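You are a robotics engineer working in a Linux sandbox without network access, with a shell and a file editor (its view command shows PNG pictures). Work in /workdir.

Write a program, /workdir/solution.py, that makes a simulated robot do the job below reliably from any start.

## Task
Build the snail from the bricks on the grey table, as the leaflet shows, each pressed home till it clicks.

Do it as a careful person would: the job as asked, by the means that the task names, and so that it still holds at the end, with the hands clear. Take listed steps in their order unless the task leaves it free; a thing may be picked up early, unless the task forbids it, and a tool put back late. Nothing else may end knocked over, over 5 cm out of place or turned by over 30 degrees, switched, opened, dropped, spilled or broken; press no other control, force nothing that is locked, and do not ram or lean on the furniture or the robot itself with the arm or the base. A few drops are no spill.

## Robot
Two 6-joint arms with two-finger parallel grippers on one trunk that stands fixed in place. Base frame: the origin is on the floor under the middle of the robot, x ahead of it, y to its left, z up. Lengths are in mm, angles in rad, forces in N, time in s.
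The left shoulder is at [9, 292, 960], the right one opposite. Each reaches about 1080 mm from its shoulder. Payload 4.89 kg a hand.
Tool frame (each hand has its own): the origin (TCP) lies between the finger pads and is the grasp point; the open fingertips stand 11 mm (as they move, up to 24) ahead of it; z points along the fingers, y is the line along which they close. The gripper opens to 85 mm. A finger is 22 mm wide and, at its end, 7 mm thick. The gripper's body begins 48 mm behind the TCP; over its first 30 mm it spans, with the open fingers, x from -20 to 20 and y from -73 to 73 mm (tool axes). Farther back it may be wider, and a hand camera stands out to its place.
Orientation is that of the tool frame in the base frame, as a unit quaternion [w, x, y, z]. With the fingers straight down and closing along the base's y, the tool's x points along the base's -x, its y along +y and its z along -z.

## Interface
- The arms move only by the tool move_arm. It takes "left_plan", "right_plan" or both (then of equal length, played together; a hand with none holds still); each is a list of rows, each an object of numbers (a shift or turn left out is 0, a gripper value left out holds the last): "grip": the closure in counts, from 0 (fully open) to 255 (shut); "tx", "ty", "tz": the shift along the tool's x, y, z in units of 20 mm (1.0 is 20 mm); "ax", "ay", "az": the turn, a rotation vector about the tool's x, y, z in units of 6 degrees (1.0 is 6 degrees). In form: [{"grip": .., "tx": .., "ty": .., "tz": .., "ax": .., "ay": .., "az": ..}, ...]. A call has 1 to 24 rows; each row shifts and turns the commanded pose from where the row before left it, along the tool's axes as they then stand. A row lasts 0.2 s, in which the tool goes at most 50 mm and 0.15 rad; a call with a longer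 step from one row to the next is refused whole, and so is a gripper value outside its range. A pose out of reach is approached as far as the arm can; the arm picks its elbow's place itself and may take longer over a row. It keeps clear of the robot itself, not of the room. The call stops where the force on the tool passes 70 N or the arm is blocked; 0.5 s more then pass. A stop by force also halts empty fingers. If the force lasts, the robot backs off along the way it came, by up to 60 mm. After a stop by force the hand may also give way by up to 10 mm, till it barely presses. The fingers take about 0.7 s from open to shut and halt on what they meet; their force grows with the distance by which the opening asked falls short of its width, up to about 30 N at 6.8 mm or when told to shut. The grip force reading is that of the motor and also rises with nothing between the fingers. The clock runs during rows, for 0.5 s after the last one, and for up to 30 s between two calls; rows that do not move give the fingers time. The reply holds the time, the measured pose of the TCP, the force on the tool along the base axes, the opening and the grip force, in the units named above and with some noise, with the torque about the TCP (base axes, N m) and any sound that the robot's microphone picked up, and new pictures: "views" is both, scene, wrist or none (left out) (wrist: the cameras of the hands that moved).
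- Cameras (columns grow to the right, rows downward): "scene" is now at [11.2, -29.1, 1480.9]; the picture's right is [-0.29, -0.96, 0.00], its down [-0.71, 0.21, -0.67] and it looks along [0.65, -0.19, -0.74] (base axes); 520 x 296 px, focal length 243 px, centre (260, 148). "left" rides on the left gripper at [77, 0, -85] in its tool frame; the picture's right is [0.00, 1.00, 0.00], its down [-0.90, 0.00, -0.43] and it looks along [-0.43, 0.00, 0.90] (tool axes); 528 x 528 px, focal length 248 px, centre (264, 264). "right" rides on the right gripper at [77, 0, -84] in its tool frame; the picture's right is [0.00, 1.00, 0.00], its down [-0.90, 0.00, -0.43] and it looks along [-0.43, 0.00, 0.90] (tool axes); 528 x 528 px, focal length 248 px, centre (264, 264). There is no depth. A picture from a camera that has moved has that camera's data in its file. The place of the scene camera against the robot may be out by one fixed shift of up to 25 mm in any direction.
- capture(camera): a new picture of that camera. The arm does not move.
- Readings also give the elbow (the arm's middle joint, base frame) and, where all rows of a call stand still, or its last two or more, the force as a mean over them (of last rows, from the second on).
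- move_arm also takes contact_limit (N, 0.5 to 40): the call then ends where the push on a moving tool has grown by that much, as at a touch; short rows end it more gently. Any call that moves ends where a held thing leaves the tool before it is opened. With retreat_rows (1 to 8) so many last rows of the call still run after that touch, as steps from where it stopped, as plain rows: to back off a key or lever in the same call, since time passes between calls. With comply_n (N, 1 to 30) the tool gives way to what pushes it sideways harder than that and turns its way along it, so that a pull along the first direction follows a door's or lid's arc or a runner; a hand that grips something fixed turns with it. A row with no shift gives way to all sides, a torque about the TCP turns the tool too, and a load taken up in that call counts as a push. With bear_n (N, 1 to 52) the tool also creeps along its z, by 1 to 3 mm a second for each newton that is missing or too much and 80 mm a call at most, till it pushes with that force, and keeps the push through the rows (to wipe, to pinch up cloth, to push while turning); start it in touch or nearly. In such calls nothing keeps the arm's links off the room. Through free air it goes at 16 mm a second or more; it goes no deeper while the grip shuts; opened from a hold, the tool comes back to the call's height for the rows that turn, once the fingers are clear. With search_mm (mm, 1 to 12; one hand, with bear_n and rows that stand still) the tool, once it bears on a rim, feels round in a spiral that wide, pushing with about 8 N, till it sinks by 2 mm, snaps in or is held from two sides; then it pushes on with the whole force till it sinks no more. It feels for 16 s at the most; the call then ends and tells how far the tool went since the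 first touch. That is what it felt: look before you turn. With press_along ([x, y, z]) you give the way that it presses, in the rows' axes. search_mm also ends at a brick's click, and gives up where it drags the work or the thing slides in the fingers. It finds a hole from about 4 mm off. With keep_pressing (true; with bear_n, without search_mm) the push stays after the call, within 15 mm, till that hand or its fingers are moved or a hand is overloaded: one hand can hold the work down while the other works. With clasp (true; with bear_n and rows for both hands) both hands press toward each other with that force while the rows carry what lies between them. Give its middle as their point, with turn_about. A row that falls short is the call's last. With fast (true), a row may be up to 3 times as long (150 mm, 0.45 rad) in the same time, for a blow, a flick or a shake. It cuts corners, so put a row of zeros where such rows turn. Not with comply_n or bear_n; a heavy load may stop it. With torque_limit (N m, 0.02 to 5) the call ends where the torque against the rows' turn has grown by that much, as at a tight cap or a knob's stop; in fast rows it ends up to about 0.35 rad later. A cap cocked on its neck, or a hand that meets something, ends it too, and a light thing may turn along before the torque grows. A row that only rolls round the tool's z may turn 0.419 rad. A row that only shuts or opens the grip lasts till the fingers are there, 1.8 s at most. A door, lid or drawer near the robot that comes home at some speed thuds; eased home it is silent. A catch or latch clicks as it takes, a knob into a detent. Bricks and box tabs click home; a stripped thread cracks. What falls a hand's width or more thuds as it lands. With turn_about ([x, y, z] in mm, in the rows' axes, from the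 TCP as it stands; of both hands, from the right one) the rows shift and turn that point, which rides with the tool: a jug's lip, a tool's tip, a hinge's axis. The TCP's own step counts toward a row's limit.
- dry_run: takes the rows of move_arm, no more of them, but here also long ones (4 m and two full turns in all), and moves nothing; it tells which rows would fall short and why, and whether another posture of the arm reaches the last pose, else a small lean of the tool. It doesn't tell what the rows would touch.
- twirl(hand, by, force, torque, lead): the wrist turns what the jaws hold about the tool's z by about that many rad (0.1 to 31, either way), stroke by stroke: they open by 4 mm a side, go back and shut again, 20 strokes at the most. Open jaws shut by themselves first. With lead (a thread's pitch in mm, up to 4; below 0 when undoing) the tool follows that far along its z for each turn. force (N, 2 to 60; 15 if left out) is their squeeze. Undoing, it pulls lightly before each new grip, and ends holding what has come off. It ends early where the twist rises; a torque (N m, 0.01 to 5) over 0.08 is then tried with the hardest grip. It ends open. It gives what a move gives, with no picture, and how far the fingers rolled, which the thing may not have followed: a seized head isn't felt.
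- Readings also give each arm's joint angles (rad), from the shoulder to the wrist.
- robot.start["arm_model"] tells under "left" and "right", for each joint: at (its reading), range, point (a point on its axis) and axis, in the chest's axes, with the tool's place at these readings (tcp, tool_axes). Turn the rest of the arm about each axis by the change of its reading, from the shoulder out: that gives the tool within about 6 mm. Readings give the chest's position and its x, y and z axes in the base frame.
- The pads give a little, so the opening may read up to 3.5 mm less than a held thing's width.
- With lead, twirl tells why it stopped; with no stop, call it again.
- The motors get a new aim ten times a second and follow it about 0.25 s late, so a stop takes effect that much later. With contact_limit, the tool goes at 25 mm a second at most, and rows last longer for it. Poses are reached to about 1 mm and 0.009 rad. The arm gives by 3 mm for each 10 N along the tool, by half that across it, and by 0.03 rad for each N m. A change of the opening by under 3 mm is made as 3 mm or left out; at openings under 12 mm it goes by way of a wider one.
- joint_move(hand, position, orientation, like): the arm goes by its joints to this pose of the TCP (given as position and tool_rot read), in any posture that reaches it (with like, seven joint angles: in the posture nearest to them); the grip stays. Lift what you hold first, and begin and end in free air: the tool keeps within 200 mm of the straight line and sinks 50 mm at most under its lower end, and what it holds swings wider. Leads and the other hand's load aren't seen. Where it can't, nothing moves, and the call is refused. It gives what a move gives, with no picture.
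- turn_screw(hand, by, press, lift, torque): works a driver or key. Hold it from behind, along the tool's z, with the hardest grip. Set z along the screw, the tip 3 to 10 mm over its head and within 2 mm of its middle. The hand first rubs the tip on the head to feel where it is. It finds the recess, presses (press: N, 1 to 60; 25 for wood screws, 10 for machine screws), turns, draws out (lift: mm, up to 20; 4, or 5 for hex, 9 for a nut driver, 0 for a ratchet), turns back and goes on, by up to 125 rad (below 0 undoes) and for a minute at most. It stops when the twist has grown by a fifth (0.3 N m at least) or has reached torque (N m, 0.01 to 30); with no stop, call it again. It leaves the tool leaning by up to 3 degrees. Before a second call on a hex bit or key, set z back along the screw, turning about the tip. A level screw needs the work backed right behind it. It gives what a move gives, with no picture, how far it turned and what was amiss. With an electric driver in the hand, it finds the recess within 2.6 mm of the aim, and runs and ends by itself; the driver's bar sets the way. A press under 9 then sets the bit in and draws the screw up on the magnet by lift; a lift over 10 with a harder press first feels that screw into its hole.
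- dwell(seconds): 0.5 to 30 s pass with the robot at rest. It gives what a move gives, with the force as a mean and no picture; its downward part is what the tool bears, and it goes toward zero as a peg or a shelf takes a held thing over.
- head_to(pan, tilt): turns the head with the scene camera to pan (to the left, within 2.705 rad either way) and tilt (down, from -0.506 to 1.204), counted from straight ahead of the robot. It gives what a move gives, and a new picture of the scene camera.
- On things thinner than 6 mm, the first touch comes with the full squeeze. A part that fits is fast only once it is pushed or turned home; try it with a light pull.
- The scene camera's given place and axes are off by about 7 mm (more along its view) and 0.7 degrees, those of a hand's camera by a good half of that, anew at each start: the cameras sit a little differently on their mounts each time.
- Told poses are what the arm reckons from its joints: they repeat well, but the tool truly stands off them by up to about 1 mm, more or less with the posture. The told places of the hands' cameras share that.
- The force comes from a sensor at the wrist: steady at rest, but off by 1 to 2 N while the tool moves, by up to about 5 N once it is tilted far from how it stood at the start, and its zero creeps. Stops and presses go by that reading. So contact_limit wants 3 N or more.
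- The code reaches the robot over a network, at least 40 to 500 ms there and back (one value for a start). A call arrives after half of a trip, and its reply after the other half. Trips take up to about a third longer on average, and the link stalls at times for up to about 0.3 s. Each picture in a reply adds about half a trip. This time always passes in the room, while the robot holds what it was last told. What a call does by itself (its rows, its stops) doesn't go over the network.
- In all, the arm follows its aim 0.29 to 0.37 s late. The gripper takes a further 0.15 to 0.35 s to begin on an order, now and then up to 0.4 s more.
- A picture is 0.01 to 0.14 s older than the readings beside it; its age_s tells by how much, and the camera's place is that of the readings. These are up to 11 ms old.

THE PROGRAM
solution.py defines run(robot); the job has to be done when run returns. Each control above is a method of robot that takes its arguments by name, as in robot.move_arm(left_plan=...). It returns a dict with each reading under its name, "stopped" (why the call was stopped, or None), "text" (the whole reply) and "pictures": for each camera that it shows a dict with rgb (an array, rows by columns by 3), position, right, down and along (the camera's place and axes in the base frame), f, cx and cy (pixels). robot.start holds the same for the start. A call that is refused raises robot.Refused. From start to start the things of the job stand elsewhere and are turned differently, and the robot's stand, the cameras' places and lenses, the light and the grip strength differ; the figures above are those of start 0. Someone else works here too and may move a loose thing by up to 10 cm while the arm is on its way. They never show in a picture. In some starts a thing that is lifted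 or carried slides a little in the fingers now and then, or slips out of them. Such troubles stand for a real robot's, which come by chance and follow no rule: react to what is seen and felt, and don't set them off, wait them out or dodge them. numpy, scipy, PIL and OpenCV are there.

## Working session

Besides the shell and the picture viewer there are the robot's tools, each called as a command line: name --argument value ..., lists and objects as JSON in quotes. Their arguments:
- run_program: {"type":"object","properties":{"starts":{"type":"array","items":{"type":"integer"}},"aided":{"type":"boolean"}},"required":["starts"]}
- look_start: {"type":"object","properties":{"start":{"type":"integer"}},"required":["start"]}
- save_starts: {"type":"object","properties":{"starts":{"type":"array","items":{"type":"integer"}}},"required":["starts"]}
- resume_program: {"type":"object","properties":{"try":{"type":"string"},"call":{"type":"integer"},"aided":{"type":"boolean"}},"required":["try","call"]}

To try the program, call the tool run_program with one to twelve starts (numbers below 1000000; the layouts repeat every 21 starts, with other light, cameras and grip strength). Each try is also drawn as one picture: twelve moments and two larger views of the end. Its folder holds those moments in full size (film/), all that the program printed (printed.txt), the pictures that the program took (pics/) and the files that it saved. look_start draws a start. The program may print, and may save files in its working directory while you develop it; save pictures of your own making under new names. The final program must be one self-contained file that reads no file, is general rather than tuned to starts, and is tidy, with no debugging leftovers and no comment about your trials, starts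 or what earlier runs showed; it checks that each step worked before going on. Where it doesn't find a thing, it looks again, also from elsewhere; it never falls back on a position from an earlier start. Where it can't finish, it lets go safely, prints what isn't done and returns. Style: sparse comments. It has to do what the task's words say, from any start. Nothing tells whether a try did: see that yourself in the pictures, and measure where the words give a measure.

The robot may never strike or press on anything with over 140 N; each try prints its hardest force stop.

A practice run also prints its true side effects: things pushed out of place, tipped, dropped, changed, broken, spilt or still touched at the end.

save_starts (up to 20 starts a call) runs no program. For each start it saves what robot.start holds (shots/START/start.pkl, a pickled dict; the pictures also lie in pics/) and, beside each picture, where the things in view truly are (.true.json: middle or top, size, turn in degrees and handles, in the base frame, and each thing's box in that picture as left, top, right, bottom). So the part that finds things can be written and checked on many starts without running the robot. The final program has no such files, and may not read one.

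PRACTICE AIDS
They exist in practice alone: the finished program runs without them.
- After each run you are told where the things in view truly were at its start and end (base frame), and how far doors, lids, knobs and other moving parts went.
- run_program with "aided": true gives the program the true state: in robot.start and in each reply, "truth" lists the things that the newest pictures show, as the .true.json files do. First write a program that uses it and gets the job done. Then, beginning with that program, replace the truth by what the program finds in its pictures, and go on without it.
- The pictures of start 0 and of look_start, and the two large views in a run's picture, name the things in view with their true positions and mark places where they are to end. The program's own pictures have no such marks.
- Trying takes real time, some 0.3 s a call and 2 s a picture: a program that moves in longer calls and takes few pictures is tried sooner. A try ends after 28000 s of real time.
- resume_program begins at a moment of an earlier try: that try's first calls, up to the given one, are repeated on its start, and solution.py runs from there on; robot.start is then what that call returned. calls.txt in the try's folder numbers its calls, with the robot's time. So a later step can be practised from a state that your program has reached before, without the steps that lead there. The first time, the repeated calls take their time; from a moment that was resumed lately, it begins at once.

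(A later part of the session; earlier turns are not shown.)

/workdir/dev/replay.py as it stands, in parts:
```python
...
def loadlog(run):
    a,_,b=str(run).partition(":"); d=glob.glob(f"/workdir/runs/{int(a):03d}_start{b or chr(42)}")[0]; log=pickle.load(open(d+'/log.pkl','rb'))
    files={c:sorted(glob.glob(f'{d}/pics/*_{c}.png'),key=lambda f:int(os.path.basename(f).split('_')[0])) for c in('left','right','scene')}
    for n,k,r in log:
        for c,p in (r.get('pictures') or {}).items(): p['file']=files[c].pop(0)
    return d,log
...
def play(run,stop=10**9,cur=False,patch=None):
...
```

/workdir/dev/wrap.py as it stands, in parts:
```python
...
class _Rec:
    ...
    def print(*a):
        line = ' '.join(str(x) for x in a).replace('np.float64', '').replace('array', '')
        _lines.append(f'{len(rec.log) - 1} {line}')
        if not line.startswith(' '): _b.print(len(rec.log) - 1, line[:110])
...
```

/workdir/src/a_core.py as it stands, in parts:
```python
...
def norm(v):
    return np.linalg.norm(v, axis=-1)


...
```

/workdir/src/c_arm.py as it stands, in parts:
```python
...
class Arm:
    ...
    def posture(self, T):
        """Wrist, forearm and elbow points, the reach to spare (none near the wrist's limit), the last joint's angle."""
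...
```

```bash
cd /workdir && cat src/e_hand.py; cat dev/replay.py dev/wrap.py dev/adds.py
```

```text
# ---------------------------------------------------------------- moving and looking

class Worker:
    """The working arm: it moves round what stands on the table, and looks."""

    def __init__(self, robot, hand):
        self.arm, self.table = Arm(robot, hand), Table()
        self.mount, self.camera = np.eye(4), inv(self.arm.pose) @ told_camera(robot.start["pictures"][hand])
        self.held = self.hold = None

    def slack(self, poses, gap, skip=(), load=None):
        """The least clearance of hand, load and arm over the poses; far below zero if one is out of reach."""
        balls = []
        for T in poses:
            chain, spare, spin = self.arm.posture(T)
            if spare < 3 or abs(spin) > self.arm.spin_range - 0.06:
                return -1e3
            balls.append(np.vstack([chain[0] - 30 * T[:3, 2], *np.linspace(chain[:-1], chain[1:], 4),
                                    np.linspace(chain[2], chain[3], 9)]))
        points = hand_points(round(gap))
        if load is not None:
            points = np.vstack([points, load])
        return min(self.table.clearance(np.array(balls), 45, skip),
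                   self.table.clearance(np.array([apply(T, points) for T in poses]), 0, skip))

    def route(self, goal, gap):
        """Poses of a clear way to the goal, as low and as straight as may be."""
        arm, start = self.arm, self.arm.aim
        load = apply(self.hold, np.vstack([self.held.shape.edge, self.held.shape.outline])) if self.held else None
        ends = self.slack([start], gap, load=load), self.slack([goal], gap, load=load)
        if ends[1] < 0:
            return None
        margin = min(14, min(ends) - 0.5)
        low, high = sorted((start[2, 3], goal[2, 3]))
        ways = itertools.product((high, high + 30, high + 70, high + 130, high + 220), (0, 50, 110, 200))
        for height, back in [(low, 0), *sorted(ways, key=sum)]:
            tops = [raised(T, max(height - T[2, 3], 0)) for T in (start, goal)]
            inner = [frame(unit((arm.base - T[:3, 3]) * (1, 1, 0)) * back) @ T for T in tops]
            for corners in ([start, tops[0], *inner, tops[1], goal], [start, *inner, goal])[:1 + (back > 0)]:
                legs = [arm.between(A, B, 40) for A, B in zip(corners, corners[1:]) if not np.allclose(A, B)]
                poses = [T for leg in legs for T in leg + leg[-1:]][:-1] or [goal]
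                fine = [T for A, B in zip(corners, corners[1:]) for T in arm.between(A, B, 20, 0.15)]
                if self.slack(fine, gap, load=load) >= margin:
                    return poses
        return None

    def move(self, poses, **options):
        stopped = self.arm.follow(poses, **options)
        if self.held and (self.arm.gap < 20 or "left the tool" in (stopped or "")):
            self.lose()
        if stopped and "contact_limit" not in options:
            raise Mishap("the arm was stopped: " + stopped)
        return stopped

    def lose(self):
        brick, self.held = self.held, None
        self.table.lost_at = self.arm.pose[:3, 3]
        raise Mishap(f"the {brick.colour} {brick.kind} left the fingers")

    def shift(self, goal, step=45.0, **options):
        return self.move(self.arm.between(self.arm.aim, goal, step), **options)

    def travel(self, goal, gap=None, look=False):
        poses = self.route(goal, max(gap or 0, self.arm.gap))
        if poses is None:
            raise Mishap("no clear way")
        self.move(poses, gap=gap, look=look)

    def view(self):
        """The picture that came with the last move, or a new one."""
        arm = self.arm
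        pictures = arm.reply.get("pictures") or {}
        if arm.hand not in pictures:
            pictures = arm.robot.capture(camera=arm.hand)["pictures"]
        view = View(pictures[arm.hand], self.mount, arm.pose, arm.gap)
        self.table.leaflet.mask(view)
        return view

    def see(self):
        view = self.view()
        self.table.update(view, [(self.held.shape, self.arm.pose @ self.hold)] if self.held else [])
        return view

    def look_at(self, point, distance=215, yaw=None, side=0.0):
        """Takes the camera to where it shows the point well, if there is such a place."""
        arm = self.arm
        spot = self.camera[:3, 3] + distance * unit(np.array([-0.14, side, 1]))
        out = unit((point - arm.base) * (1, 1, 0))
        now, spin = yaw_of(arm.aim @ frame(axes=FINGERS_DOWN)), arm.posture(arm.aim)[2]
        options = []
        for tilt, change in itertools.product((0, 0.25, 0.5, 0.75), np.arange(-6, 6) * np.pi / 6):
            axes = turn(np.cross(out, UP) * tilt) @ tool_pose(0, (now if yaw is None else yaw) + change)[:3, :3]
            T = frame(point - axes @ spot, axes)
            effort = abs(arm.posture(T)[2] - spin) if yaw is None else 2 * abs(change)
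            options.append((5 * tilt + effort, T))
        for _, T in sorted(options, key=lambda option: option[0]):
            poses = self.slack([T], 85) > 15 and self.route(T, 85)
            if poses:
                self.move(poses, gap=None if self.held else 85, look=True)
                return True
        return False

    def scout(self, target):
        """Finds the leaflet and the table's height in pairs of pictures from high up."""
        arm, table = self.arm, self.table
        start, found = arm.pose[:3, 3] + UP * 40, None
        for swing in (0, 0, 0.5, -0.5):
            yaw, views = np.arctan2(*(target - start)[1::-1]) + swing, []
            for side in (-50, 50):
                self.shift(tool_pose(start + heading(yaw + np.pi / 2) * side, yaw, 0.75), look=True)
                views.append(View(arm.reply["pictures"][arm.hand], tool=arm.pose))
            pixels = match_views(*views)
            points, near = triangulate(*views, *pixels)
            points, pixels = points[near], [p[near] for p in pixels]
            sheet = Leaflet.pick(points)
            if sheet.sum() < 25:
                continue
            leaflet = Leaflet(points[sheet], 0)
            front, target = apply(inv(leaflet.face), points)[:, 2], points[sheet].mean(0)
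            coloured = sample(cv2.dilate(views[0].colour, np.ones((3, 3))), pixels[0], cv2.INTER_NEAREST) > 0
            heights = points[coloured & (front > 20) & (front < 300), 2]
            if len(heights) >= 5 and (not found or leaflet.printed > table.leaflet.printed):
                table.level, found = np.median(heights) - 14, views
                table.leaflet = Leaflet(points[sheet], table.level)
                self.sheet_views = views, [p[sheet] for p in pixels]
                if leaflet.printed > 170:
                    break
        if not found:
            raise GiveUp("the leaflet was not found")
        return found

    def spots(self, distance=170):
        """Places all along the table and then beside the leaflet, the nearest to the hand first."""
        for steps, behind in ((np.arange(-3, 4), -140), (np.array([-3, -2, 2, 3]), -10)):
            grid = apply(self.table.leaflet.foot, box(steps * distance, [behind], [0]))
            grid = list(grid[norm(grid - self.arm.base) < 1200])
            while grid:
                yield grid.pop(int(norm(np.array(grid) - self.arm.pose[:3, 3]).argmin()))

    def first_plate(self, views):
        """Finds the plate while the table's height is known only roughly."""
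        table = self.table
        for view in views:
            table.leaflet.mask(view)
        guesses = [T[:3, 3] for T in (table.guess_plate(view) for view in views) if T is not None]
        for spot in itertools.chain(guesses[:1], self.spots()):
            for _ in range(2):
                if not self.look_at(spot):
                    break
                view = self.view()
                guess, fit = table.guess_plate(view), table.fit_plate(view, height=15)
                if fit and len(fit.studs) > 40:
                    table.plate, table.level = fit.T, fit.T[2, 3]
                    table.update(view)
                    return
                if guess is None:
                    break
                spot = guess[:3, 3]
        raise GiveUp("the plate was not found")

    def find_plate(self):
        table = self.table
        for spot in itertools.chain([table.plate[:3, 3]], self.spots()):
            if self.look_at(spot):
                self.see()
                if table.plate_seen:
                    return
        raise GiveUp("the plate was not found")

    def fingers_on_plate(self, drag=(0, 0, 0), doubt=10):
        """Sets the shut fingertips on the plate's studs, where they can also go along the drag."""
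        arm, table = self.arm, self.table
        plate, spin, options = table.plate, arm.posture(arm.aim)[2], []
        out = unit((plate[:3, 3] - arm.base) * (1, 1, 0))
        for place, quarter, tilt in itertools.product(box((0, -32, 32, -64, 64), (0, -32, 32), [THICK + STUD]),
                                                      range(4), (0, 0.3, 0.6)):
            axes = turn(np.cross(out, UP) * tilt) @ tool_pose(0, yaw_of(plate) + quarter * np.pi / 2)[:3, :3]
            T = frame(apply(plate, place) - axes[:, 2] * fingertip(0) + UP * 12 * tilt, axes)
            options.append((norm(place[:2]) / 25 + 15 * tilt + abs(arm.posture(T)[2] - spin), T))
        for _, T in sorted(options, key=lambda option: option[0]):
            over, moved = raised(T, 35), frame(drag) @ raised(T, 8)
            if self.slack([over, raised(T, 8)], 0) > 5 and self.slack([moved], 0, [*table.loose, *table.built]) > 5:
                self.travel(over, gap=0)
                if self.shift(raised(T, -doubt), 1.5, contact_limit=4):
                    return
                self.shift(over)
                raise Mishap("the fingers missed the plate")
        raise GiveUp("the plate is out of reach")

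    def touch_plate(self):
        self.fingers_on_plate(doubt=20)
        points = apply(self.arm.pose, hand_points(0))
        self.shift(raised(self.arm.aim, 40))
        return np.r_[points[points[:, 2] < points[:, 2].min() + 1, :2].mean(0), points[:, 2].min()]

    def calibrate(self, touch):
        """Works out how the camera sits on the hand from views of the plate and a touch on its studs."""
        table, seen, level = self.table, [], touch[2] - STUD - THICK
        facing = np.arctan2(*(table.plate[:3, 3] - self.arm.base)[1::-1])
        for yaw, offset, distance in ((0, -35, 175), (0, 35, 200), (1.5, 0, 180), (-1.5, 0, 180)):
            if self.look_at(apply(table.plate, [offset, 0, 0]), distance, facing + yaw):
                view = self.view()
                fit = table.fit_plate(view, height=5)
                if fit and len(fit.studs) > 25:
                    seen.append((view, fit))
        if len(seen) < 3:
            return False

        def residuals(x):
            for view, _ in seen:
                view.remount(nudge(x[:6]))
            T = flat(x[6], x[7], level, x[8])
            misses = [view.project(apply(T, fit.studs)) - fit.pixels for view, fit in seen]
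            return np.r_[np.concatenate(misses).ravel() * 0.5, x[:3] / 4, x[3:6] / 0.005]

        result = least_squares(residuals, np.r_[np.zeros(6), table.plate[:2, 3], yaw_of(table.plate)])
        plate = flat(*result.x[6:8], level, result.x[8])
        missed = (abs(apply(inv(plate), touch)[:2]) > SHAPES["plate"].studs.max(0)[:2] + 4).any()
        if missed or np.std(residuals(result.x)[:-6]) > 0.25:
            return False
        self.mount, table.level, table.plate, table.loose = nudge(result.x[:6]), level, plate, []
        views, pixels = self.sheet_views
        for view in views:
            view.remount(self.mount)
        table.leaflet = Leaflet(triangulate(*views, *pixels)[0], level)
        for view, _ in seen:
            table.update(view)
        return True

    def examine(self, colour, place):
        """Looks at a stray patch from above and, unless that settles it, from four sides."""
        arm, table = self.arm, self.table
        if not self.look_at(place, 200):
            return
        views = [self.see()]
        near = [p for p, _ in table.strays(views[0], colour) if norm(p - place) < 70]
        if not (near or colour == "white") or colour not in dict(table.missing()):
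            return
        place = min(near, key=lambda p: norm(p - place), default=place)
        yaw = yaw_of(arm.aim @ frame(axes=FINGERS_DOWN))
        quarter = np.copysign(np.pi / 2, arm.posture(arm.aim)[2])
        for change, side in ((0, 0.75), (0, -0.75), (quarter, -0.75), (quarter, 0.75)):
            if self.look_at(place + UP * 8, 230, yaw + change, side):
                views.append(self.view())
        brick = table.identify(views, colour, place)
        if brick:
            table.add(brick)

    def search(self, done, near=None, times=3):
        """Looks along the table, and then again from elsewhere, till done() holds."""
        table = self.table
        rounds = [(220, None, 0.12), (190, 1.3, 0.12), (175, -1.3, 0.35)]
        for distance, yaw, table.spill in rounds[:times]:
            facing = None if yaw is None else yaw_of(table.leaflet.foot) + np.pi / 2 + yaw
            leads, tried = [], []
            for spot in itertools.chain([] if near is None else [near], self.spots()):
                if done():
                    return True
                if self.look_at(np.r_[spot[:2], table.level], distance, facing):
                    view = self.see()
                    leads += [(c, p) for c in dict(table.missing()) for p, _ in table.strays(view, c)]
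                if spot is near:
                    self.follow_up([lead for lead in leads if norm(lead[1][:2] - near[:2]) < 130], tried, done)
            self.follow_up(leads, tried, done)
        return done()

    def follow_up(self, leads, tried, done):
        for colour, place in leads:
            fresh = all(c != colour or norm(p - place) > 45 for c, p in tried)
            if fresh and colour in dict(self.table.missing()) and not done():
                tried.append((colour, place))
                self.examine(colour, place)
"""python dev/replay.py RUN [stop_call]: replays the try's own solution.py (or CUR=1: the current one) on its replies."""
import sys, os, pickle, glob, cv2, numpy as np
sys.path[:0]=['/workdir','/workdir/dev']
class End(Exception): pass
def loadlog(run):
    a,_,b=str(run).partition(":"); d=glob.glob(f"/workdir/runs/{int(a):03d}_start{b or chr(42)}")[0]; log=pickle.load(open(d+'/log.pkl','rb'))
    files={c:sorted(glob.glob(f'{d}/pics/*_{c}.png'),key=lambda f:int(os.path.basename(f).split('_')[0])) for c in('left','right','scene')}
    for n,k,r in log:
        for c,p in (r.get('pictures') or {}).items(): p['file']=files[c].pop(0)
    return d,log
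def rgb(r):
    for p in (r.get('pictures') or {}).values():
        if p['rgb'] is None: p['rgb']=cv2.imread(p['file'])[:,:,::-1].copy()
    return r
class Robot:
    class Refused(Exception): pass
    def __init__(s,log,stop=10**9): s.log,s.k,s.stop=log,0,stop; s.start=rgb(log[0][2])
    def __getattr__(s,name):
        def f(**kw):
            s.k+=1
            if s.k>=len(s.log) or s.k>s.stop: raise End()
            n,k,r=s.log[s.k]
            if n!=name or set(k)!=set(kw): print('DIVERGED at',s.k,n,name); raise End()
            return rgb(r)
        return f
def play(run,stop=10**9,cur=False,patch=None):
    d,log=loadlog(run); src=open('/workdir/solution.py' if cur else d+'/solution.py').read().split('import pickle as _pickle')[0]
    G={}; exec(compile(src,'sol','exec'),G); np.set_printoptions(precision=2,suppress=True,linewidth=200)
    init=G['Builder'].__init__
    def i2(self,*a): init(self,*a); G['B']=self
    G['Builder'].__init__=i2; G['rob']=Robot(log,stop)
    if patch: patch(G)
    try: G['run'](G['rob'])
    except End: pass
    except Exception as e: print('EXC',repr(e))
    return G
def calls(run,a=0,b=10**9):
    d,log=loadlog(run)
    for i,(n,k,r) in list(enumerate(log))[a:b]:
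        if n=='start': continue
        h='left' if 'left_plan' in k else 'right'; rows=k.get(h+'_plan',[]); o={x:y for x,y in k.items() if 'plan' not in x and x!='views'}
        g=[x['grip'] for x in rows if 'grip' in x]
        print(i,n[:4],len(rows),*(['g',g[0]] if g else []),*o.values(),r.get(h+'_position'),r.get(h+'_finger_gap'),r.get(h+'_wrist_force'),r.get('heard') or '',(r.get('stopped') or '')[20:70],'PIC' if r.get('pictures') else '')
def pics(run,ks,out='/workdir/pics/m1.png',cols=3,scale=1,crop=None):
    from mont import mont
    d,log=loadlog(run); ims=[cv2.imread(list(log[k][2]['pictures'].values())[-1]['file']) for k in ks]
    if crop: ims=[i[crop[1]:crop[3],crop[0]:crop[2]] for i in ims]
    mont(ims,out,cols,scale,[str(k) for k in ks])
def draw(v,fits,c=None,half=80,k=4):
    im=v.rgb[:,:,::-1].astype(np.uint8).copy(); im[v.free==0,2]+=40
    im=cv2.resize(im,None,fx=k,fy=k,interpolation=cv2.INTER_CUBIC)
    P=lambda p:tuple(((np.array(p)+0.5)*k-0.5).round().astype(int).tolist())
    for f in fits:
        pts,nr,px,st,e,s=f.dbg
        for p,q,s_ in zip(v.project(pts@f.T[:3,:3].T+f.T[:3,3]),px,st):
            cv2.circle(im,P(p),1,(255,255,0),-1)
            if s_: cv2.circle(im,P(q),1,(0,0,255),-1)
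        for p in f.pixels: cv2.circle(im,P(p),2,(0,255,255),-1)
    if c is None: return im
    a=np.clip(np.array(P(c))-half*k,0,528*k-2*half*k); return im[a[1]:a[1]+2*half*k,a[0]:a[0]+2*half*k]
def spy(G):
    """records every Fit in G['fits'] as (call, view, shape name, fit)"""
    G['fits']=[]; init=G['Fit'].__init__; names={id(s):n for n,s in G['SHAPES'].items()}
    def i2(self,view,shape,*a,**k): init(self,view,shape,*a,**k); G['fits'].append((G['rob'].k,view,names.get(id(shape)),self)); del G['fits'][:-150]
    G['Fit'].__init__=i2
if __name__=='__main__':
    a=sys.argv
    if a[1]=='calls': calls(a[2],*map(int,a[3:]))
    elif a[1]=='pics': pics(a[2],[int(x) for x in a[3:]])
    else: play(a[1],*map(int,a[2:]),cur=bool(os.environ.get('CUR')))


import pickle as _pickle, time as _time, builtins as _b
np.set_printoptions(precision=2, suppress=True, linewidth=200)
_lines = []
class _Rec:
    def __init__(self, robot):
        self._r, self.start, self.Refused, self.log, self.truth = robot, robot.start, robot.Refused, [], {}
        self._add('start', {}, robot.start)
    def _add(self, name, kw, r):
        d = dict(r); d.pop('text', None)
        if d.get('pictures'): d['pictures'] = {c: {k: (v if k != 'rgb' else None) for k, v in p.items()} for c, p in d['pictures'].items()}
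        self.log.append((name, kw, d))
    def __getattr__(self, name):
        def f(**kw):
            r = getattr(self._r, name)(**kw); self._add(name, kw, r); return r
        return f
_run = run
def run(robot):
    global print
    rec = _Rec(robot)
    def print(*a):
        line = ' '.join(str(x) for x in a).replace('np.float64', '').replace('array', '')
        _lines.append(f'{len(rec.log) - 1} {line}')
        if not line.startswith(' '): _b.print(len(rec.log) - 1, line[:110])
    try: _run(rec)
    except GiveUp as e: print("GIVEUP", e)
    finally:
        _pickle.dump(rec.log, open('log.pkl', 'wb')); open('full.txt', 'w').write('\n'.join(_lines) + '\n')
import sys; sys.path[:0]=['/workdir/dev']
from replay import *
def patch(G):
    old=G['Table'].add
    def add(t,b):
        v=b.seen
        print('ADD',G['rob'].k,b.colour,b.kind,b.middle.round(), v and (v.project(b.middle).round(),np.round(G['overlap'](v,b.shape,b.pose,G['COLOURS'].index(b.colour),v.free),2))); old(t,b)
    G['Table'].add=add
G=play(sys.argv[1],int(sys.argv[2]),cur=len(sys.argv)>3,patch=patch)
```

```bash
cd /workdir && head -30 runs/022_start75/calls.txt | cut -c1-400; python - <<'E'
import sys; sys.path[:0]=['/workdir/dev']
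from replay import *
d,log=loadlog('22:75')
for i,(n,k,r) in enumerate(log[:9]):
    print(i,n,[x for x in k if 'plan' in x],len(k.get('right_plan',[])),r['time_s'],r['right_position'],r['right_tool_rot'],r['right_joint angles'],r['right_elbow'],r.get('stopped'))
print(log[0][2]['arm_model']['right'])
print([k for k in log[4][2]])
E
```

```text
1 2.5 s move_arm
2 4.7 s move_arm
3 6.3 s move_arm
4 8.4 s move_arm
5 9.4 s move_arm
6 10.8 s move_arm
7 12.1 s move_arm
8 13.4 s move_arm
9 14.8 s move_arm
10 16.1 s move_arm
11 17.4 s move_arm
12 18.8 s move_arm
13 20.2 s move_arm
14 21.5 s move_arm
15 22.9 s move_arm
16 24.2 s move_arm
17 25.6 s move_arm
18 26.9 s move_arm
19 28.2 s move_arm
20 29.6 s move_arm
21 30.9 s move_arm
22 32.3 s move_arm
23 33.6 s move_arm
24 35.0 s move_arm
25 36.3 s move_arm
26 37.7 s move_arm
27 39.1 s move_arm
28 40.4 s move_arm
29 41.8 s move_arm
0 start [] 0 0.0 [370.1, -528.2, 984.5] [0.0, 0.0, 1.0, -0.001] [-0.756, -0.419, 0.0, 2.306, 1.887, 1.571, -0.756] [-60.9, -296.0, 1348.0] None
1 move_arm ['left_plan'] 0 2.5 [370.1, -528.2, 984.5] [0.0, 0.0, 1.0, -0.001] [-0.756, -0.419, 0.0, 2.306, 1.887, 1.571, -0.754] [-60.9, -296.0, 1348.0] None
2 move_arm ['right_plan'] 7 4.7 [373.0, -578.1, 1024.7] [0.365, -0.029, 0.931, 0.01] [-1.485, -0.813, 0.0, 2.517, 1.73, 0.824, -1.536] [40.9, -112.1, 1252.0] None
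3 move_arm ['right_plan'] 4 6.3 [366.7, -478.5, 1024.3] [0.367, -0.031, 0.93, 0.014] [-1.47, -1.211, 0.0, 2.553, 1.372, 0.819, -1.525] [27.0, -23.8, 1110.1] None
4 move_arm ['right_plan'] 24 8.4 [354.8, -476.4, 1024.9] [0.367, -0.03, 0.93, 0.014] [-1.632, -1.283, 0.0, 2.506, 1.1, 0.827, -1.747] [92.0, -14.1, 1080.1] None
5 move_arm ['right_plan'] 3 9.4 [379.0, -490.7, 1011.4] [0.366, -0.032, 0.93, 0.016] [-1.365, -1.093, 0.0, 2.609, 1.637, 0.829, -1.384] [-11.1, -49.0, 1155.0] None
6 move_arm ['right_plan'] 11 10.8 [378.9, -490.7, 1011.3] [0.367, -0.031, 0.93, 0.014] [-1.367, -1.098, 0.0, 2.613, 1.637, 0.827, -1.384] [-10.0, -48.0, 1154.0] None
7 move_arm ['right_plan'] 10 12.1 [378.9, -490.7, 1011.3] [0.367, -0.031, 0.93, 0.014] [-1.367, -1.098, 0.0, 2.613, 1.637, 0.827, -1.384] [-10.0, -48.0, 1154.0] None
8 move_arm ['right_plan'] 13 13.4 [378.9, -490.7, 1011.3] [0.367, -0.031, 0.93, 0.014] [-1.367, -1.098, 0.0, 2.613, 1.637, 0.827, -1.384] [-10.0, -48.0, 1154.0] None
{'at': [-0.75573, -0.4194, 0.0, 2.30575, 1.8874, 1.57132, -0.75503], 'range': [[-2.96706, 2.96706], [-1.65806, 1.95477], [0.0, 0.0], [0.03491, 2.86234], [-1.15192, 4.76475], [-2.96706, 2.96706], [-3.05433, 3.05433]], 'point': [[60.0, -420.0, 0.0], [154.6, -319.6, 0.0], [154.6, -319.6, 0.0], [-61.1, -296.2, 388.2], [210.1, -551.8, 266.5], [297.2, -459.4, 266.5], [370.0, -528.1, 166.6]], 'axis': [[0.0, 0.0, 1.0], [0.6858, 0.7278, 0.0], [0.0, 0.0, 0.0], [0.6858, 0.7278, 0.0], [-0.6858, -0.7278, 0.0], [-0.7278, 0.6858, -0.001], [0.0004, -0.0011, -1.0]], 'slides': [False, False, False, False, False, False, False], 'tcp': [370.0, -528.2, 24.5], 'tool_axes': [[-1.0, 0.0007, -0.0004], [0.0007, 1.0, -0.0011], [0.0004, -0.0011, -1.0]]}
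['stopped', 'time_s', 'left_position', 'left_tool_rot', 'left_wrist_force', 'left_moment', 'left_finger_gap', 'left_grasp_force', 'left_joint angles', 'left_elbow', 'right_position', 'right_tool_rot', 'right_wrist_force', 'right_moment', 'right_finger_gap', 'right_grasp_force', 'right_joint angles', 'right_elbow', 'right hand out of reach, approached as far as the arm can', "right joints allow a turn about the tool's z of", 'chest position', 'chest axes', 'head pan, tilt', 'truth', 'pictures']
```

```bash
cd /workdir && cat src/b_vision.py
```

```text
# ---------------------------------------------------------------- pictures

def told_camera(picture):
    u, _, vt = np.linalg.svd(np.array([picture[k] for k in ("right", "down", "along")], float).T)
    return frame(picture["position"], u @ vt)


class View:
    """A picture with its camera's pose and a mask of what the gripper leaves free."""

    def __init__(self, picture, mount=np.eye(4), tool=None, gap=85.0):
        self.rgb = np.asarray(picture["rgb"], np.float32)
        self.f, self.centre = float(picture["f"]), np.array([picture["cx"], picture["cy"]]) - 0.5
        self.told, self.tool = told_camera(picture), tool
        self.remount(mount)
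        self.bright = np.log(cv2.GaussianBlur(self.rgb.max(2), (0, 0), 0.6) + 12)
        red, green, blue = cv2.split(cv2.GaussianBlur(self.rgb, (0, 0), 0.6))
        self.tones = cv2.merge([red - green, green - blue, (red + green + blue) / 4])
        self.free = np.ones(self.rgb.shape[:2], np.uint8)
        if tool is not None:
            for part in finger_parts(gap):
                self.paint(self.free, apply(tool, part), 0)
            self.free = cv2.erode(self.free, np.ones((5, 5), np.uint8))
        grey = np.median(self.rgb[self.free > 0], axis=0) + 1
        hue, self.saturation, value = cv2.split(cv2.cvtColor(cv2.merge([red, green, blue]) / grey, cv2.COLOR_RGB2HSV))
        hue = (hue + 60) % 360 - 60
        self.colour = np.zeros_like(self.free)
        for name, (low, high) in HUES.items():
            vivid = self.saturation * np.minimum(value * 2, 1) > (0.15 if name == "pink" else 0.22)
            self.colour[vivid & (hue > low) & (hue <= high)] = COLOURS.index(name)

    def remount(self, mount):
        self.pose = self.told @ mount
        self.eye = self.pose[:3, 3]

    def project(self, points):
        local = (points - self.eye) @ self.pose[:3, :3]
        return self.centre + self.f * local[..., :2] / np.maximum(local[..., 2:], 1.0)

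    def rays(self, pixels):
        xy = (np.asarray(pixels, float) - self.centre) / self.f
        return xy @ self.pose[:3, :2].T + self.pose[:3, 2]

    def on_level(self, pixels, z):
        rays = self.rays(pixels)
        return self.eye + rays * (z - self.eye[2]) / np.minimum(rays[..., 2:], -1e-3)

    def paint(self, image, points, value, corner=(0, 0)):
        outline = (np.clip(self.project(points) - corner, -1e4, 1e4) * 16).astype(np.int32)
        cv2.fillConvexPoly(image, cv2.convexHull(outline), value, shift=4)

    def pixels_of(self, colour):
        """White counts where a small grey patch is brighter than what lies round it."""
        mask = (self.colour == COLOURS.index(colour)) & (self.free > 0)
        if colour == "white":
            smooth = cv2.medianBlur(self.bright, 3)
            ground = cv2.morphologyEx(cv2.morphologyEx(smooth, cv2.MORPH_CLOSE, np.ones((3, 3))), cv2.MORPH_OPEN,
                                      np.ones((61, 61)))
            mask &= (smooth - ground > 0.12) & (smooth > cv2.medianBlur(np.uint8(smooth * 45), 91) / 45 + 0.1)
        return np.uint8(mask)

    def crispness(self, outline):
        """How steeply the brightness changes within an outline, which tells a white thing from glare."""
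        inside = cv2.dilate(cv2.fillConvexPoly(np.zeros_like(self.free), outline, 1), np.ones((5, 5)))
        inside = inside & self.free & (cv2.dilate(self.colour, np.ones((5, 5))) == 0)
        slope = np.hypot(*(cv2.Sobel(self.bright, -1, dx, 1 - dx) for dx in (0, 1))) / 8
        return np.quantile(slope[inside > 0], 0.85) if inside.any() else 0.0

    def shows(self, points, blockers=()):
        seen = sample(self.free, self.project(points), cv2.INTER_NEAREST) > 0
        seen &= (points - self.eye) @ self.pose[:3, 2] > 20
        for shape, T in blockers:
            back = inv(T)
            seen &= ~shape.hides(apply(back, self.eye), apply(back, points))
        return seen


def sample(image, pixels, how=cv2.INTER_LINEAR):
    grid = np.ascontiguousarray(np.clip(pixels, -9, 9e3), np.float32)
    values = cv2.remap(image, grid.reshape(-1, grid.shape[-2], 2), None, how)
    return values.reshape(grid.shape[:-1] + image.shape[2:])


def summit(before, top, after):
    """Where the parabola through three values peaks, counted from the middle one."""
    return (after - before) / np.maximum(2 * (2 * top - before - after), 1e-6)


class StudMap:
    """How much each place of a plane looks like the bright rim of a hollow stud."""

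    def __init__(self, view, plane, half, step=0.25):
        self.step, self.first = step, -np.array(half, float) - 7
        xs, ys = (np.arange(a, -a, step) for a in self.first)
        points = np.stack(np.broadcast_arrays(xs[None], ys[:, None], 0.0), -1)
        pixels = np.clip(view.project(apply(plane, points)), -9, 9e3).astype(np.float32)
        self.image = cv2.remap(view.bright, pixels, None, cv2.INTER_CUBIC, borderMode=cv2.BORDER_REPLICATE)
        reach = np.arange(-round(7 / step), round(7 / step) + 1) * step
        radius = np.hypot(reach[None], reach[:, None])
        bands = [np.exp(-((radius - r) / 0.6) ** 2) for r in (3.85, 2.1, 5.6)]
        kernel = sum(w * band / band.sum() for w, band in zip((1, -0.6, -0.4), bands))
        self.score = cv2.filter2D(self.image, -1, kernel.astype(np.float32))

    def roundness(self, xy):
        """Contrast between rim and hole that holds for three quarters of the way round."""
        ring = np.array([heading(a)[:2] for a in np.arange(16) * np.pi / 8])
        rim, hole = (sample(self.image, (xy[:, None] + ring * r - self.first) / self.step) for r in (3.85, 2.1))
        return np.quantile(rim - hole, 0.25, axis=1)

    def studs(self):
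        rows, columns = np.nonzero((self.score > 0.04) & (self.score == cv2.dilate(self.score, np.ones((13, 13)))))
        xy = self.first + np.c_[columns, rows] * self.step
        return xy[self.roundness(xy) > 0.015] if len(xy) else xy

    def peaks(self, xy, reach):
        """The best place near each point, and whether it is a clear stud."""
        n = int(reach / self.step) + 1
        cells = np.round((xy - self.first) / self.step).astype(int)
        found, clear = xy.copy(), np.zeros(len(xy), bool)
        for k, (i, j) in enumerate(cells):
            patch = self.score[j - n:j + n + 1, i - n:i + n + 1]
            b, a = np.unravel_index(patch.argmax(), patch.shape)
            if 0 < min(a, b) and max(a, b) < 2 * n and patch[b, a] > 0.04:
                fine = summit(*patch[b, a - 1:a + 2]), summit(*patch[b - 1:b + 2, a])
                found[k] = self.first + (np.array([i + a - n, j + b - n]) + fine) * self.step
                clear[k] = True
        return found, clear & (self.roundness(found) > 0.015)


def find_studs(view, shape, T, blockers, reach):
    """Model point and pixel of each stud that is found, and the number that should be in view."""
    rims = shape.studs[:, None] + box((-4, 4), (-4, 4), [0])
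    studs = shape.studs[view.shows(apply(T, rims.reshape(-1, 3)), blockers).reshape(-1, 4).all(1)]
    if not len(studs) or unit(view.eye - T[:3, 3]) @ T[:3, 2] < 0.35:
        return np.zeros((0, 3)), np.zeros((0, 2)), 0
    plane = T @ frame(UP * studs[0, 2])
    xy, clear = StudMap(view, plane, shape.size[:2] / 2).peaks(studs[:, :2], reach)
    return apply(T, studs[clear]), view.project(apply(plane, np.c_[xy, np.zeros(len(xy))]))[clear], len(studs)


def find_edges(view, shape, T, blockers, reach):
    """Model points on visible edges, their normals in the picture, the edge pixels found, and their strength."""
    eye = apply(inv(T), view.eye)
    sight = unit(eye - shape.edge)
    a, b = (shape.face_a * sight).sum(1), (shape.face_b * sight).sum(1)
    use = np.where(shape.sharp, (np.maximum(a, b) > 0.03) & (abs(np.minimum(a, b)) > 0.08), a * b < 0)
    use[use] = view.shows(apply(T, shape.edge[use]), [(shape, T), *blockers]) if use.any() else []
    points = shape.edge[use]
    if not len(points):
        return points, np.zeros((0, 2)), np.zeros((0, 2)), np.zeros(0, bool)
    pixels = view.project(apply(T, points))
    along = unit(view.project(apply(T, points + shape.tangent[use])) - pixels)
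    normals = along[:, ::-1] * (1, -1)
    steps = np.arange(-reach - 0.5, reach + 0.51, 0.25)
    line = pixels[:, None] + steps[:, None] * normals[:, None]
    profile = sum(sample(view.tones, line + s * along[:, None], cv2.INTER_CUBIC) for s in (-1, 0, 1)) / 3
    change = norm(profile[:, 4:] - profile[:, :-4])
    peak = (change[:, 1:-1] >= change[:, 2:]) & (change[:, 1:-1] > change[:, :-2])
    best = (change[:, 1:-1] * peak * np.exp(-(steps[3:-3] / reach) ** 2)).argmax(1)
    rows = np.arange(len(points))
    low, mid, high = (change[rows, best + k] for k in range(3))
    offset = steps[3:-3][best] + 0.25 * summit(low, mid, high)
    return points, normals, pixels + offset[:, None] * normals, peak[rows, best] & (mid > 3.0)


class Evidence:
    """The studs and edges that one view shows near a shape's pose."""

    def __init__(self, view, shape, T, blockers, parts, reach):
        self.view, self.reach = view, reach * view.f / norm(view.eye - T[:3, 3])
        placed = [(part, T @ pose) for part, pose in parts]
        studs, centres, due = zip(*(find_studs(view, *body, [*blockers, *placed[k:]], reach + 0.3)
                                    for k, body in enumerate([(shape, T), *placed])))
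        self.studs, self.centres, self.due = apply(inv(T), np.vstack(studs)), np.vstack(centres), sum(due)
        self.points, self.normals, self.pixels, self.strong = find_edges(view, shape, T, [*blockers, *placed],
                                                                         max(1.5, self.reach))

    def misses(self, T):
        return (self.view.project(apply(T, self.studs)) - self.centres,
                ((self.view.project(apply(T, self.points)) - self.pixels) * self.normals).sum(1))

    def residuals(self, T):
        of_studs, of_edges = self.misses(T)
        return np.r_[of_studs.ravel() / 0.2, of_edges[self.strong] / np.clip(0.75 * len(self.studs), 0.7, 3)]

    def hits(self, T):
        of_studs, of_edges = self.misses(T)
        return norm(of_studs) < max(0.8, 0.65 * self.reach), self.strong & (abs(of_edges) < 0.8 * max(1, self.reach))


class Fit:
    """A pose fitted to the studs and edges in the views; sigma holds it near its start along and about the axes.

    The studs of parts, whose poses are given in the shape's frame, count as well."""

    def __init__(self, views, shape, T, sigma, blockers=(), reaches=(3.0, 1.5, 1.0), axes=None, parts=()):
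        start, step, prior = T if axes is None else axes, np.zeros(6), 1 / np.square(sigma)
        rest = inv(start) @ T
        for reach in reaches:
            found = [Evidence(view, shape, T, blockers, parts, reach) for view in views]
            for tolerance in (reach * 3, reach * 1.5, reach * 1.5):
                poses = [start @ nudge(step + d) @ rest for d in np.eye(7, 6, -1) * 1e-4]
                r, *others = (np.concatenate([e.residuals(pose) for e in found]) for pose in poses)
                J, w = (np.array(others) - r) * 1e4, 1 / (1 + (r / tolerance) ** 2)
                step = step - np.linalg.solve((J * w) @ J.T + np.diag(prior), (J * w) @ r + prior * step)
            T = start @ nudge(step) @ rest
        good, on_edge = (np.concatenate(hits) for hits in zip(*(e.hits(T) for e in found)))
        self.T, self.due = T, sum(e.due for e in found)
        self.studs, self.pixels = np.vstack([e.studs for e in found])[good], np.vstack([e.centres for e in found])[good]
        self.stud_share, self.edge_share = good.sum() / max(self.due, 1), on_edge.sum() / max(len(on_edge), 1)
        self.sound = self.stud_share > 0.7 or (self.stud_share > 0.45 and self.stud_share + self.edge_share > 1.2)
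        e = found[0]; self.dbg, self.ids, self.edge_count = (e.points, e.normals, e.pixels, e.strong, *e.misses(T)[::-1]), self.studs, len(e.points)  #DEV


def overlap(view, shape, T, colour, mask):
    """Shares of the silhouette that are in view and that have the colour, and the colour's share just outside."""
    points = apply(T, shape.outline)
    depth = (points - view.eye) @ view.pose[:3, 2]
    pixels = view.project(points)
    if depth.min() < 30 or np.ptp(pixels, axis=0).max() > 600:
        return 0.0, 0.0, 0.0
    band = int(3 * view.f / depth.mean()) + 2
    low, high = pixels.min(0).astype(int) - band - 2, pixels.max(0).astype(int) + band + 2
    grid = np.stack(np.meshgrid(np.arange(low[0], high[0]), np.arange(low[1], high[1])), -1)
    free, match = sample(mask, grid, cv2.INTER_NEAREST) > 0, sample(view.colour, grid, cv2.INTER_NEAREST) == colour
    body = np.zeros(free.shape, np.uint8)
    view.paint(body, points, 1, low)
    distance = cv2.distanceTransform(1 - body, cv2.DIST_L2, 3)
    inner, rim = cv2.erode(body, np.ones((3, 3))) > 0, (distance > 1.5) & (distance <= band)
    fill, spill = ((match & free & part).sum() / max((free & part).sum(), 1) for part in (inner, rim))
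    return min(free[inner].mean(), free[rim].mean()), fill, spill * (colour > 0)


def match_views(a, b, r=4):
    """Pixel pairs of the same corners in two views that differ by a step sideways."""
    corners = cv2.goodFeaturesToTrack(a.rgb.mean(2), 900, 0.002, 4, mask=a.free)
    limits, pairs = np.array(a.free.shape[::-1]), []
    for x, y in corners.reshape(-1, 2).astype(int):
        ends = b.project(a.eye + np.outer((180, 1000), unit(a.rays((x, y)))))
        low, high = (np.clip(p, 0, limits).astype(int) for p in (ends.min(0) - r - 2, ends.max(0) + r + 4))
        if min(x, y, *(limits - 1 - (x, y))) < r or (high - low).min() < 2 * r + 3:
            continue
        score = cv2.matchTemplate(b.rgb[low[1]:high[1], low[0]:high[0]], a.rgb[y - r:y + r + 1, x - r:x + r + 1],
                                  cv2.TM_CCOEFF_NORMED)
        row, k = np.unravel_index(score.argmax(), score.shape)
        rival = np.where(abs(np.arange(score.shape[1]) - k) > 3, score, 0).max()
        if 0 < k < score.shape[1] - 1 and score[row, k] > max(0.8, rival + 0.08):
            pairs.append([(x, y), low + r + (k + summit(*score[row, k - 1:k + 2]), row)])
    return np.reshape(pairs, (-1, 2, 2)).transpose(1, 0, 2)


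def triangulate(a, b, pixels_a, pixels_b):
    u, v = unit(a.rays(pixels_a)), unit(b.rays(pixels_b))
    normal = np.cross(u, v)
    distance = (np.cross(b.eye - a.eye, v) * normal).sum(1) / np.maximum((normal ** 2).sum(1), 1e-9)
    return a.eye + u * distance[:, None], (distance > 120) & (distance < 900)


class Leaflet:
    """The leaning A3 sheet, fitted to points on it, and the wall behind its stand."""

    WIDTH, HEIGHT, DEPTH = 420, 297, 126

    def __init__(self, points, level):
        weights = np.ones(len(points))
        for _ in range(5):
            middle = np.average(points, axis=0, weights=weights)
            normal = np.linalg.svd((points - middle) * weights[:, None], full_matrices=False)[2][2]
            weights = 1 / (1 + ((points - middle) @ normal / 3) ** 2)
        normal = normal * np.sign(normal[2])
        along = unit(np.cross(UP, normal))
        rise = np.cross(normal, along)
        left, right = np.quantile((points[points[:, 2] > level + 25] - middle) @ along, (0.01, 0.99))
        origin = middle + along * (left + right) / 2 - rise * (middle[2] - level) / rise[2]
        self.face = frame(origin, np.c_[along, rise, normal])
        self.foot = flat(*origin, np.arctan2(along[1], along[0]))
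        self.printed, half = (right - left) / 2, max(self.WIDTH - (right - left) / 2, self.WIDTH / 2)
        sheet = apply(self.face, box((-half, half), (0, self.HEIGHT), [0]))
        back = apply(self.foot, box((-half, half), [self.DEPTH], (0, self.HEIGHT)))
        self.planes = planes_of(np.vstack([sheet, back]))
        self.wall = np.r_[-self.foot[:3, 1], self.foot[:3, 1] @ origin + self.DEPTH][None]

    @staticmethod
    def pick(points):
        """Which points lie on the best plane that leans back a little."""
        best, random = np.zeros(len(points), bool), np.random.default_rng(0)
        for _ in range(1500 if len(points) > 3 else 0):
            a, b, c = points[random.choice(len(points), 3, replace=False)]
            normal = unit(np.cross(b - a, c - a))
            if 0.1 < abs(normal[2]) < 0.5:
                near = (abs((points - a) @ normal) < 5) & (norm(points - a) < 480)
                best = near if near.sum() > best.sum() else best
        return best

    def mask(self, view):
        rows, columns = view.free.shape
        rays = view.rays(np.stack(np.meshgrid(np.arange(columns), np.arange(rows)), -1)) @ self.face[:3, :3]
        eye = apply(inv(self.face), view.eye)
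        t = -eye[2] / np.where(abs(rays[..., 2]) < 1e-9, 1e-9, rays[..., 2])
        x, y = eye[0] + t * rays[..., 0], eye[1] + t * rays[..., 1]
        view.free[(t > 0) & (abs(x) < self.printed + 25) & (y > 5) & (y < self.HEIGHT)] = 0
```

```bash
cd /workdir && python - <<'E'
import sys; sys.path[:0]=['/workdir/dev']
from replay import *
d,log=loadlog('22:75')
std=set(log[1][2])|{'pictures'}
for i,(n,k,r) in enumerate(log[:9]):
    print(i,{x:r[x] for x in r if x not in std and x!='arm_model'})
for i in (4,5,6):
    print(i,[np.round([v for v in row.values()],2).tolist() for row in log[i][1]['right_plan'][:4]])
G=play('22:75',3)
B=G['B']; arm=B.arm
print(arm.base,arm.upper,arm.fore,arm.offset,arm.link,arm.length)
from scipy.spatial.transform import Rotation
for i in range(7):
    r=log[i][2]; w,x,y,z=r['right_tool_rot']; T=G['frame'](r['right_position'],Rotation.from_quat([x,y,z,w]).as_matrix())
    ch,sp,spin=arm.posture(T); print(i,ch.round(),sp,spin,np.linalg.norm((ch[0]-arm.base)[:2]))
E
```

```text
0 {}
1 {}
2 {"right joints allow a turn about the tool's z of": [4.538, -1.396]}
3 {"right joints allow a turn about the tool's z of": [4.538, -1.396]}
4 {'right hand out of reach, approached as far as the arm can': "row 1 (row 1: the arm would meet the robot's body; short by 24.0 mm and 0.0 rad)", "right joints allow a turn about the tool's z of": [0.0, -1.222]}
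5 {'right hand out of reach, approached as far as the arm can': "row 1 (row 1: the arm would meet the robot's body; short by 7.0 mm and 0.0 rad)", "right joints allow a turn about the tool's z of": [4.363, -1.571]}
6 {'right hand out of reach, approached as far as the arm can': "row 1 (row 1: the arm would meet the robot's body; short by 36.0 mm and 0.07 rad)", "right joints allow a turn about the tool's z of": [4.363, -1.571]}
7 {'right hand out of reach, approached as far as the arm can': "row 1 (row 1: the arm would meet the robot's body; short by 38.0 mm and 0.087 rad)", "right joints allow a turn about the tool's z of": [4.363, -1.571]}
8 {'right hand out of reach, approached as far as the arm can': "row 1 (row 1: the arm would meet the robot's body; short by 40.0 mm and 0.052 rad)", "right joints allow a turn about the tool's z of": [4.363, -1.571]}
4 [[1.3, 0.46, -1.21, 0.0, 0.0, 0.0, 0.0], [1.3, 0.46, -1.21, 0.0, 0.0, 0.0], [1.3, 0.46, -1.21, 0.0, 0.0, 0.0], [0.0, 0.0, 0.0, 0.0, 0.0, 0.0]]
5 [[-0.48, -0.99, 1.59, 0.0, 0.0, 0.0], [-0.48, -0.99, 1.59, 0.0, 0.0, 0.0], [0.0]]
6 [[-1.25, -0.61, 1.16, -0.1, 0.43, -0.52, 0.0], [-1.26, -0.69, 1.1, -0.13, 0.42, -0.52], [-1.27, -0.78, 1.03, -0.15, 0.42, -0.52], [-1.27, -0.86, 0.97, -0.17, 0.41, -0.52]]
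stopped: 
 Traceback (most recent call last):
  File "sol", line 1673, in run
  File "sol", line 1196, in prepare
  File "sol", line 1014, in first_plate
  File "sol", line 965, in look_at
  File "sol", line 914, in move
  File "sol", line 584, in follow
  File "sol", line 566, in call
  File "/workdir/dev/replay.py", line 21, in f
    if s.k>=len(s.log) or s.k>s.stop: raise End()
                                      ^^^^^^^^^^^
replay.End

[  60.  -420.   959.8] 425.01721601762034 392.0353155669283 133.99546987630993 99.99762602136992 242.1046341583824
0 [[ 370. -528. 1227.]
 [ 297. -459. 1226.]
 [ 210. -552. 1226.]
 [ -61. -296. 1348.]] 103.1450933040993 -0.7547800845434938 328.275344303019
1 [[ 370. -528. 1227.]
 [ 297. -459. 1226.]
 [ 210. -552. 1226.]
 [ -61. -296. 1348.]] 103.1450933040993 -0.7547800845434938 328.275344303019
2 [[ 209. -588. 1202.]
 [ 200. -488. 1200.]
 [  74. -499. 1200.]
 [  41. -112. 1252.]] 22.971190655459196 -1.538627194698143 224.18379377048416
3 [[ 202. -490. 1201.]
 [ 192. -391. 1198.]
 [  65. -404. 1198.]
 [  27.  -24. 1110.]] 9.143650102532774 -1.5261749259963375 158.2428577316277
4 [[ 190. -488. 1202.]
 [ 196. -389. 1214.]
 [  70. -381. 1214.]
 [  93.  -13. 1079.]] 27.54534609824782 -1.7492806719625023 146.5912906208402
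5 [[ 214. -504. 1189.]
 [ 194. -406. 1177.]
 [  70. -432. 1177.]
 [ -11.  -49. 1156.]] -12.689531651819777 -1.3863008142492512 175.61623409118505
6 [[ 214. -503. 1188.]
 [ 194. -405. 1176.]
 [  69. -431. 1176.]
 [ -10.  -48. 1153.]] -13.595654155357522 -1.3846530727343807 174.6798297756249
```

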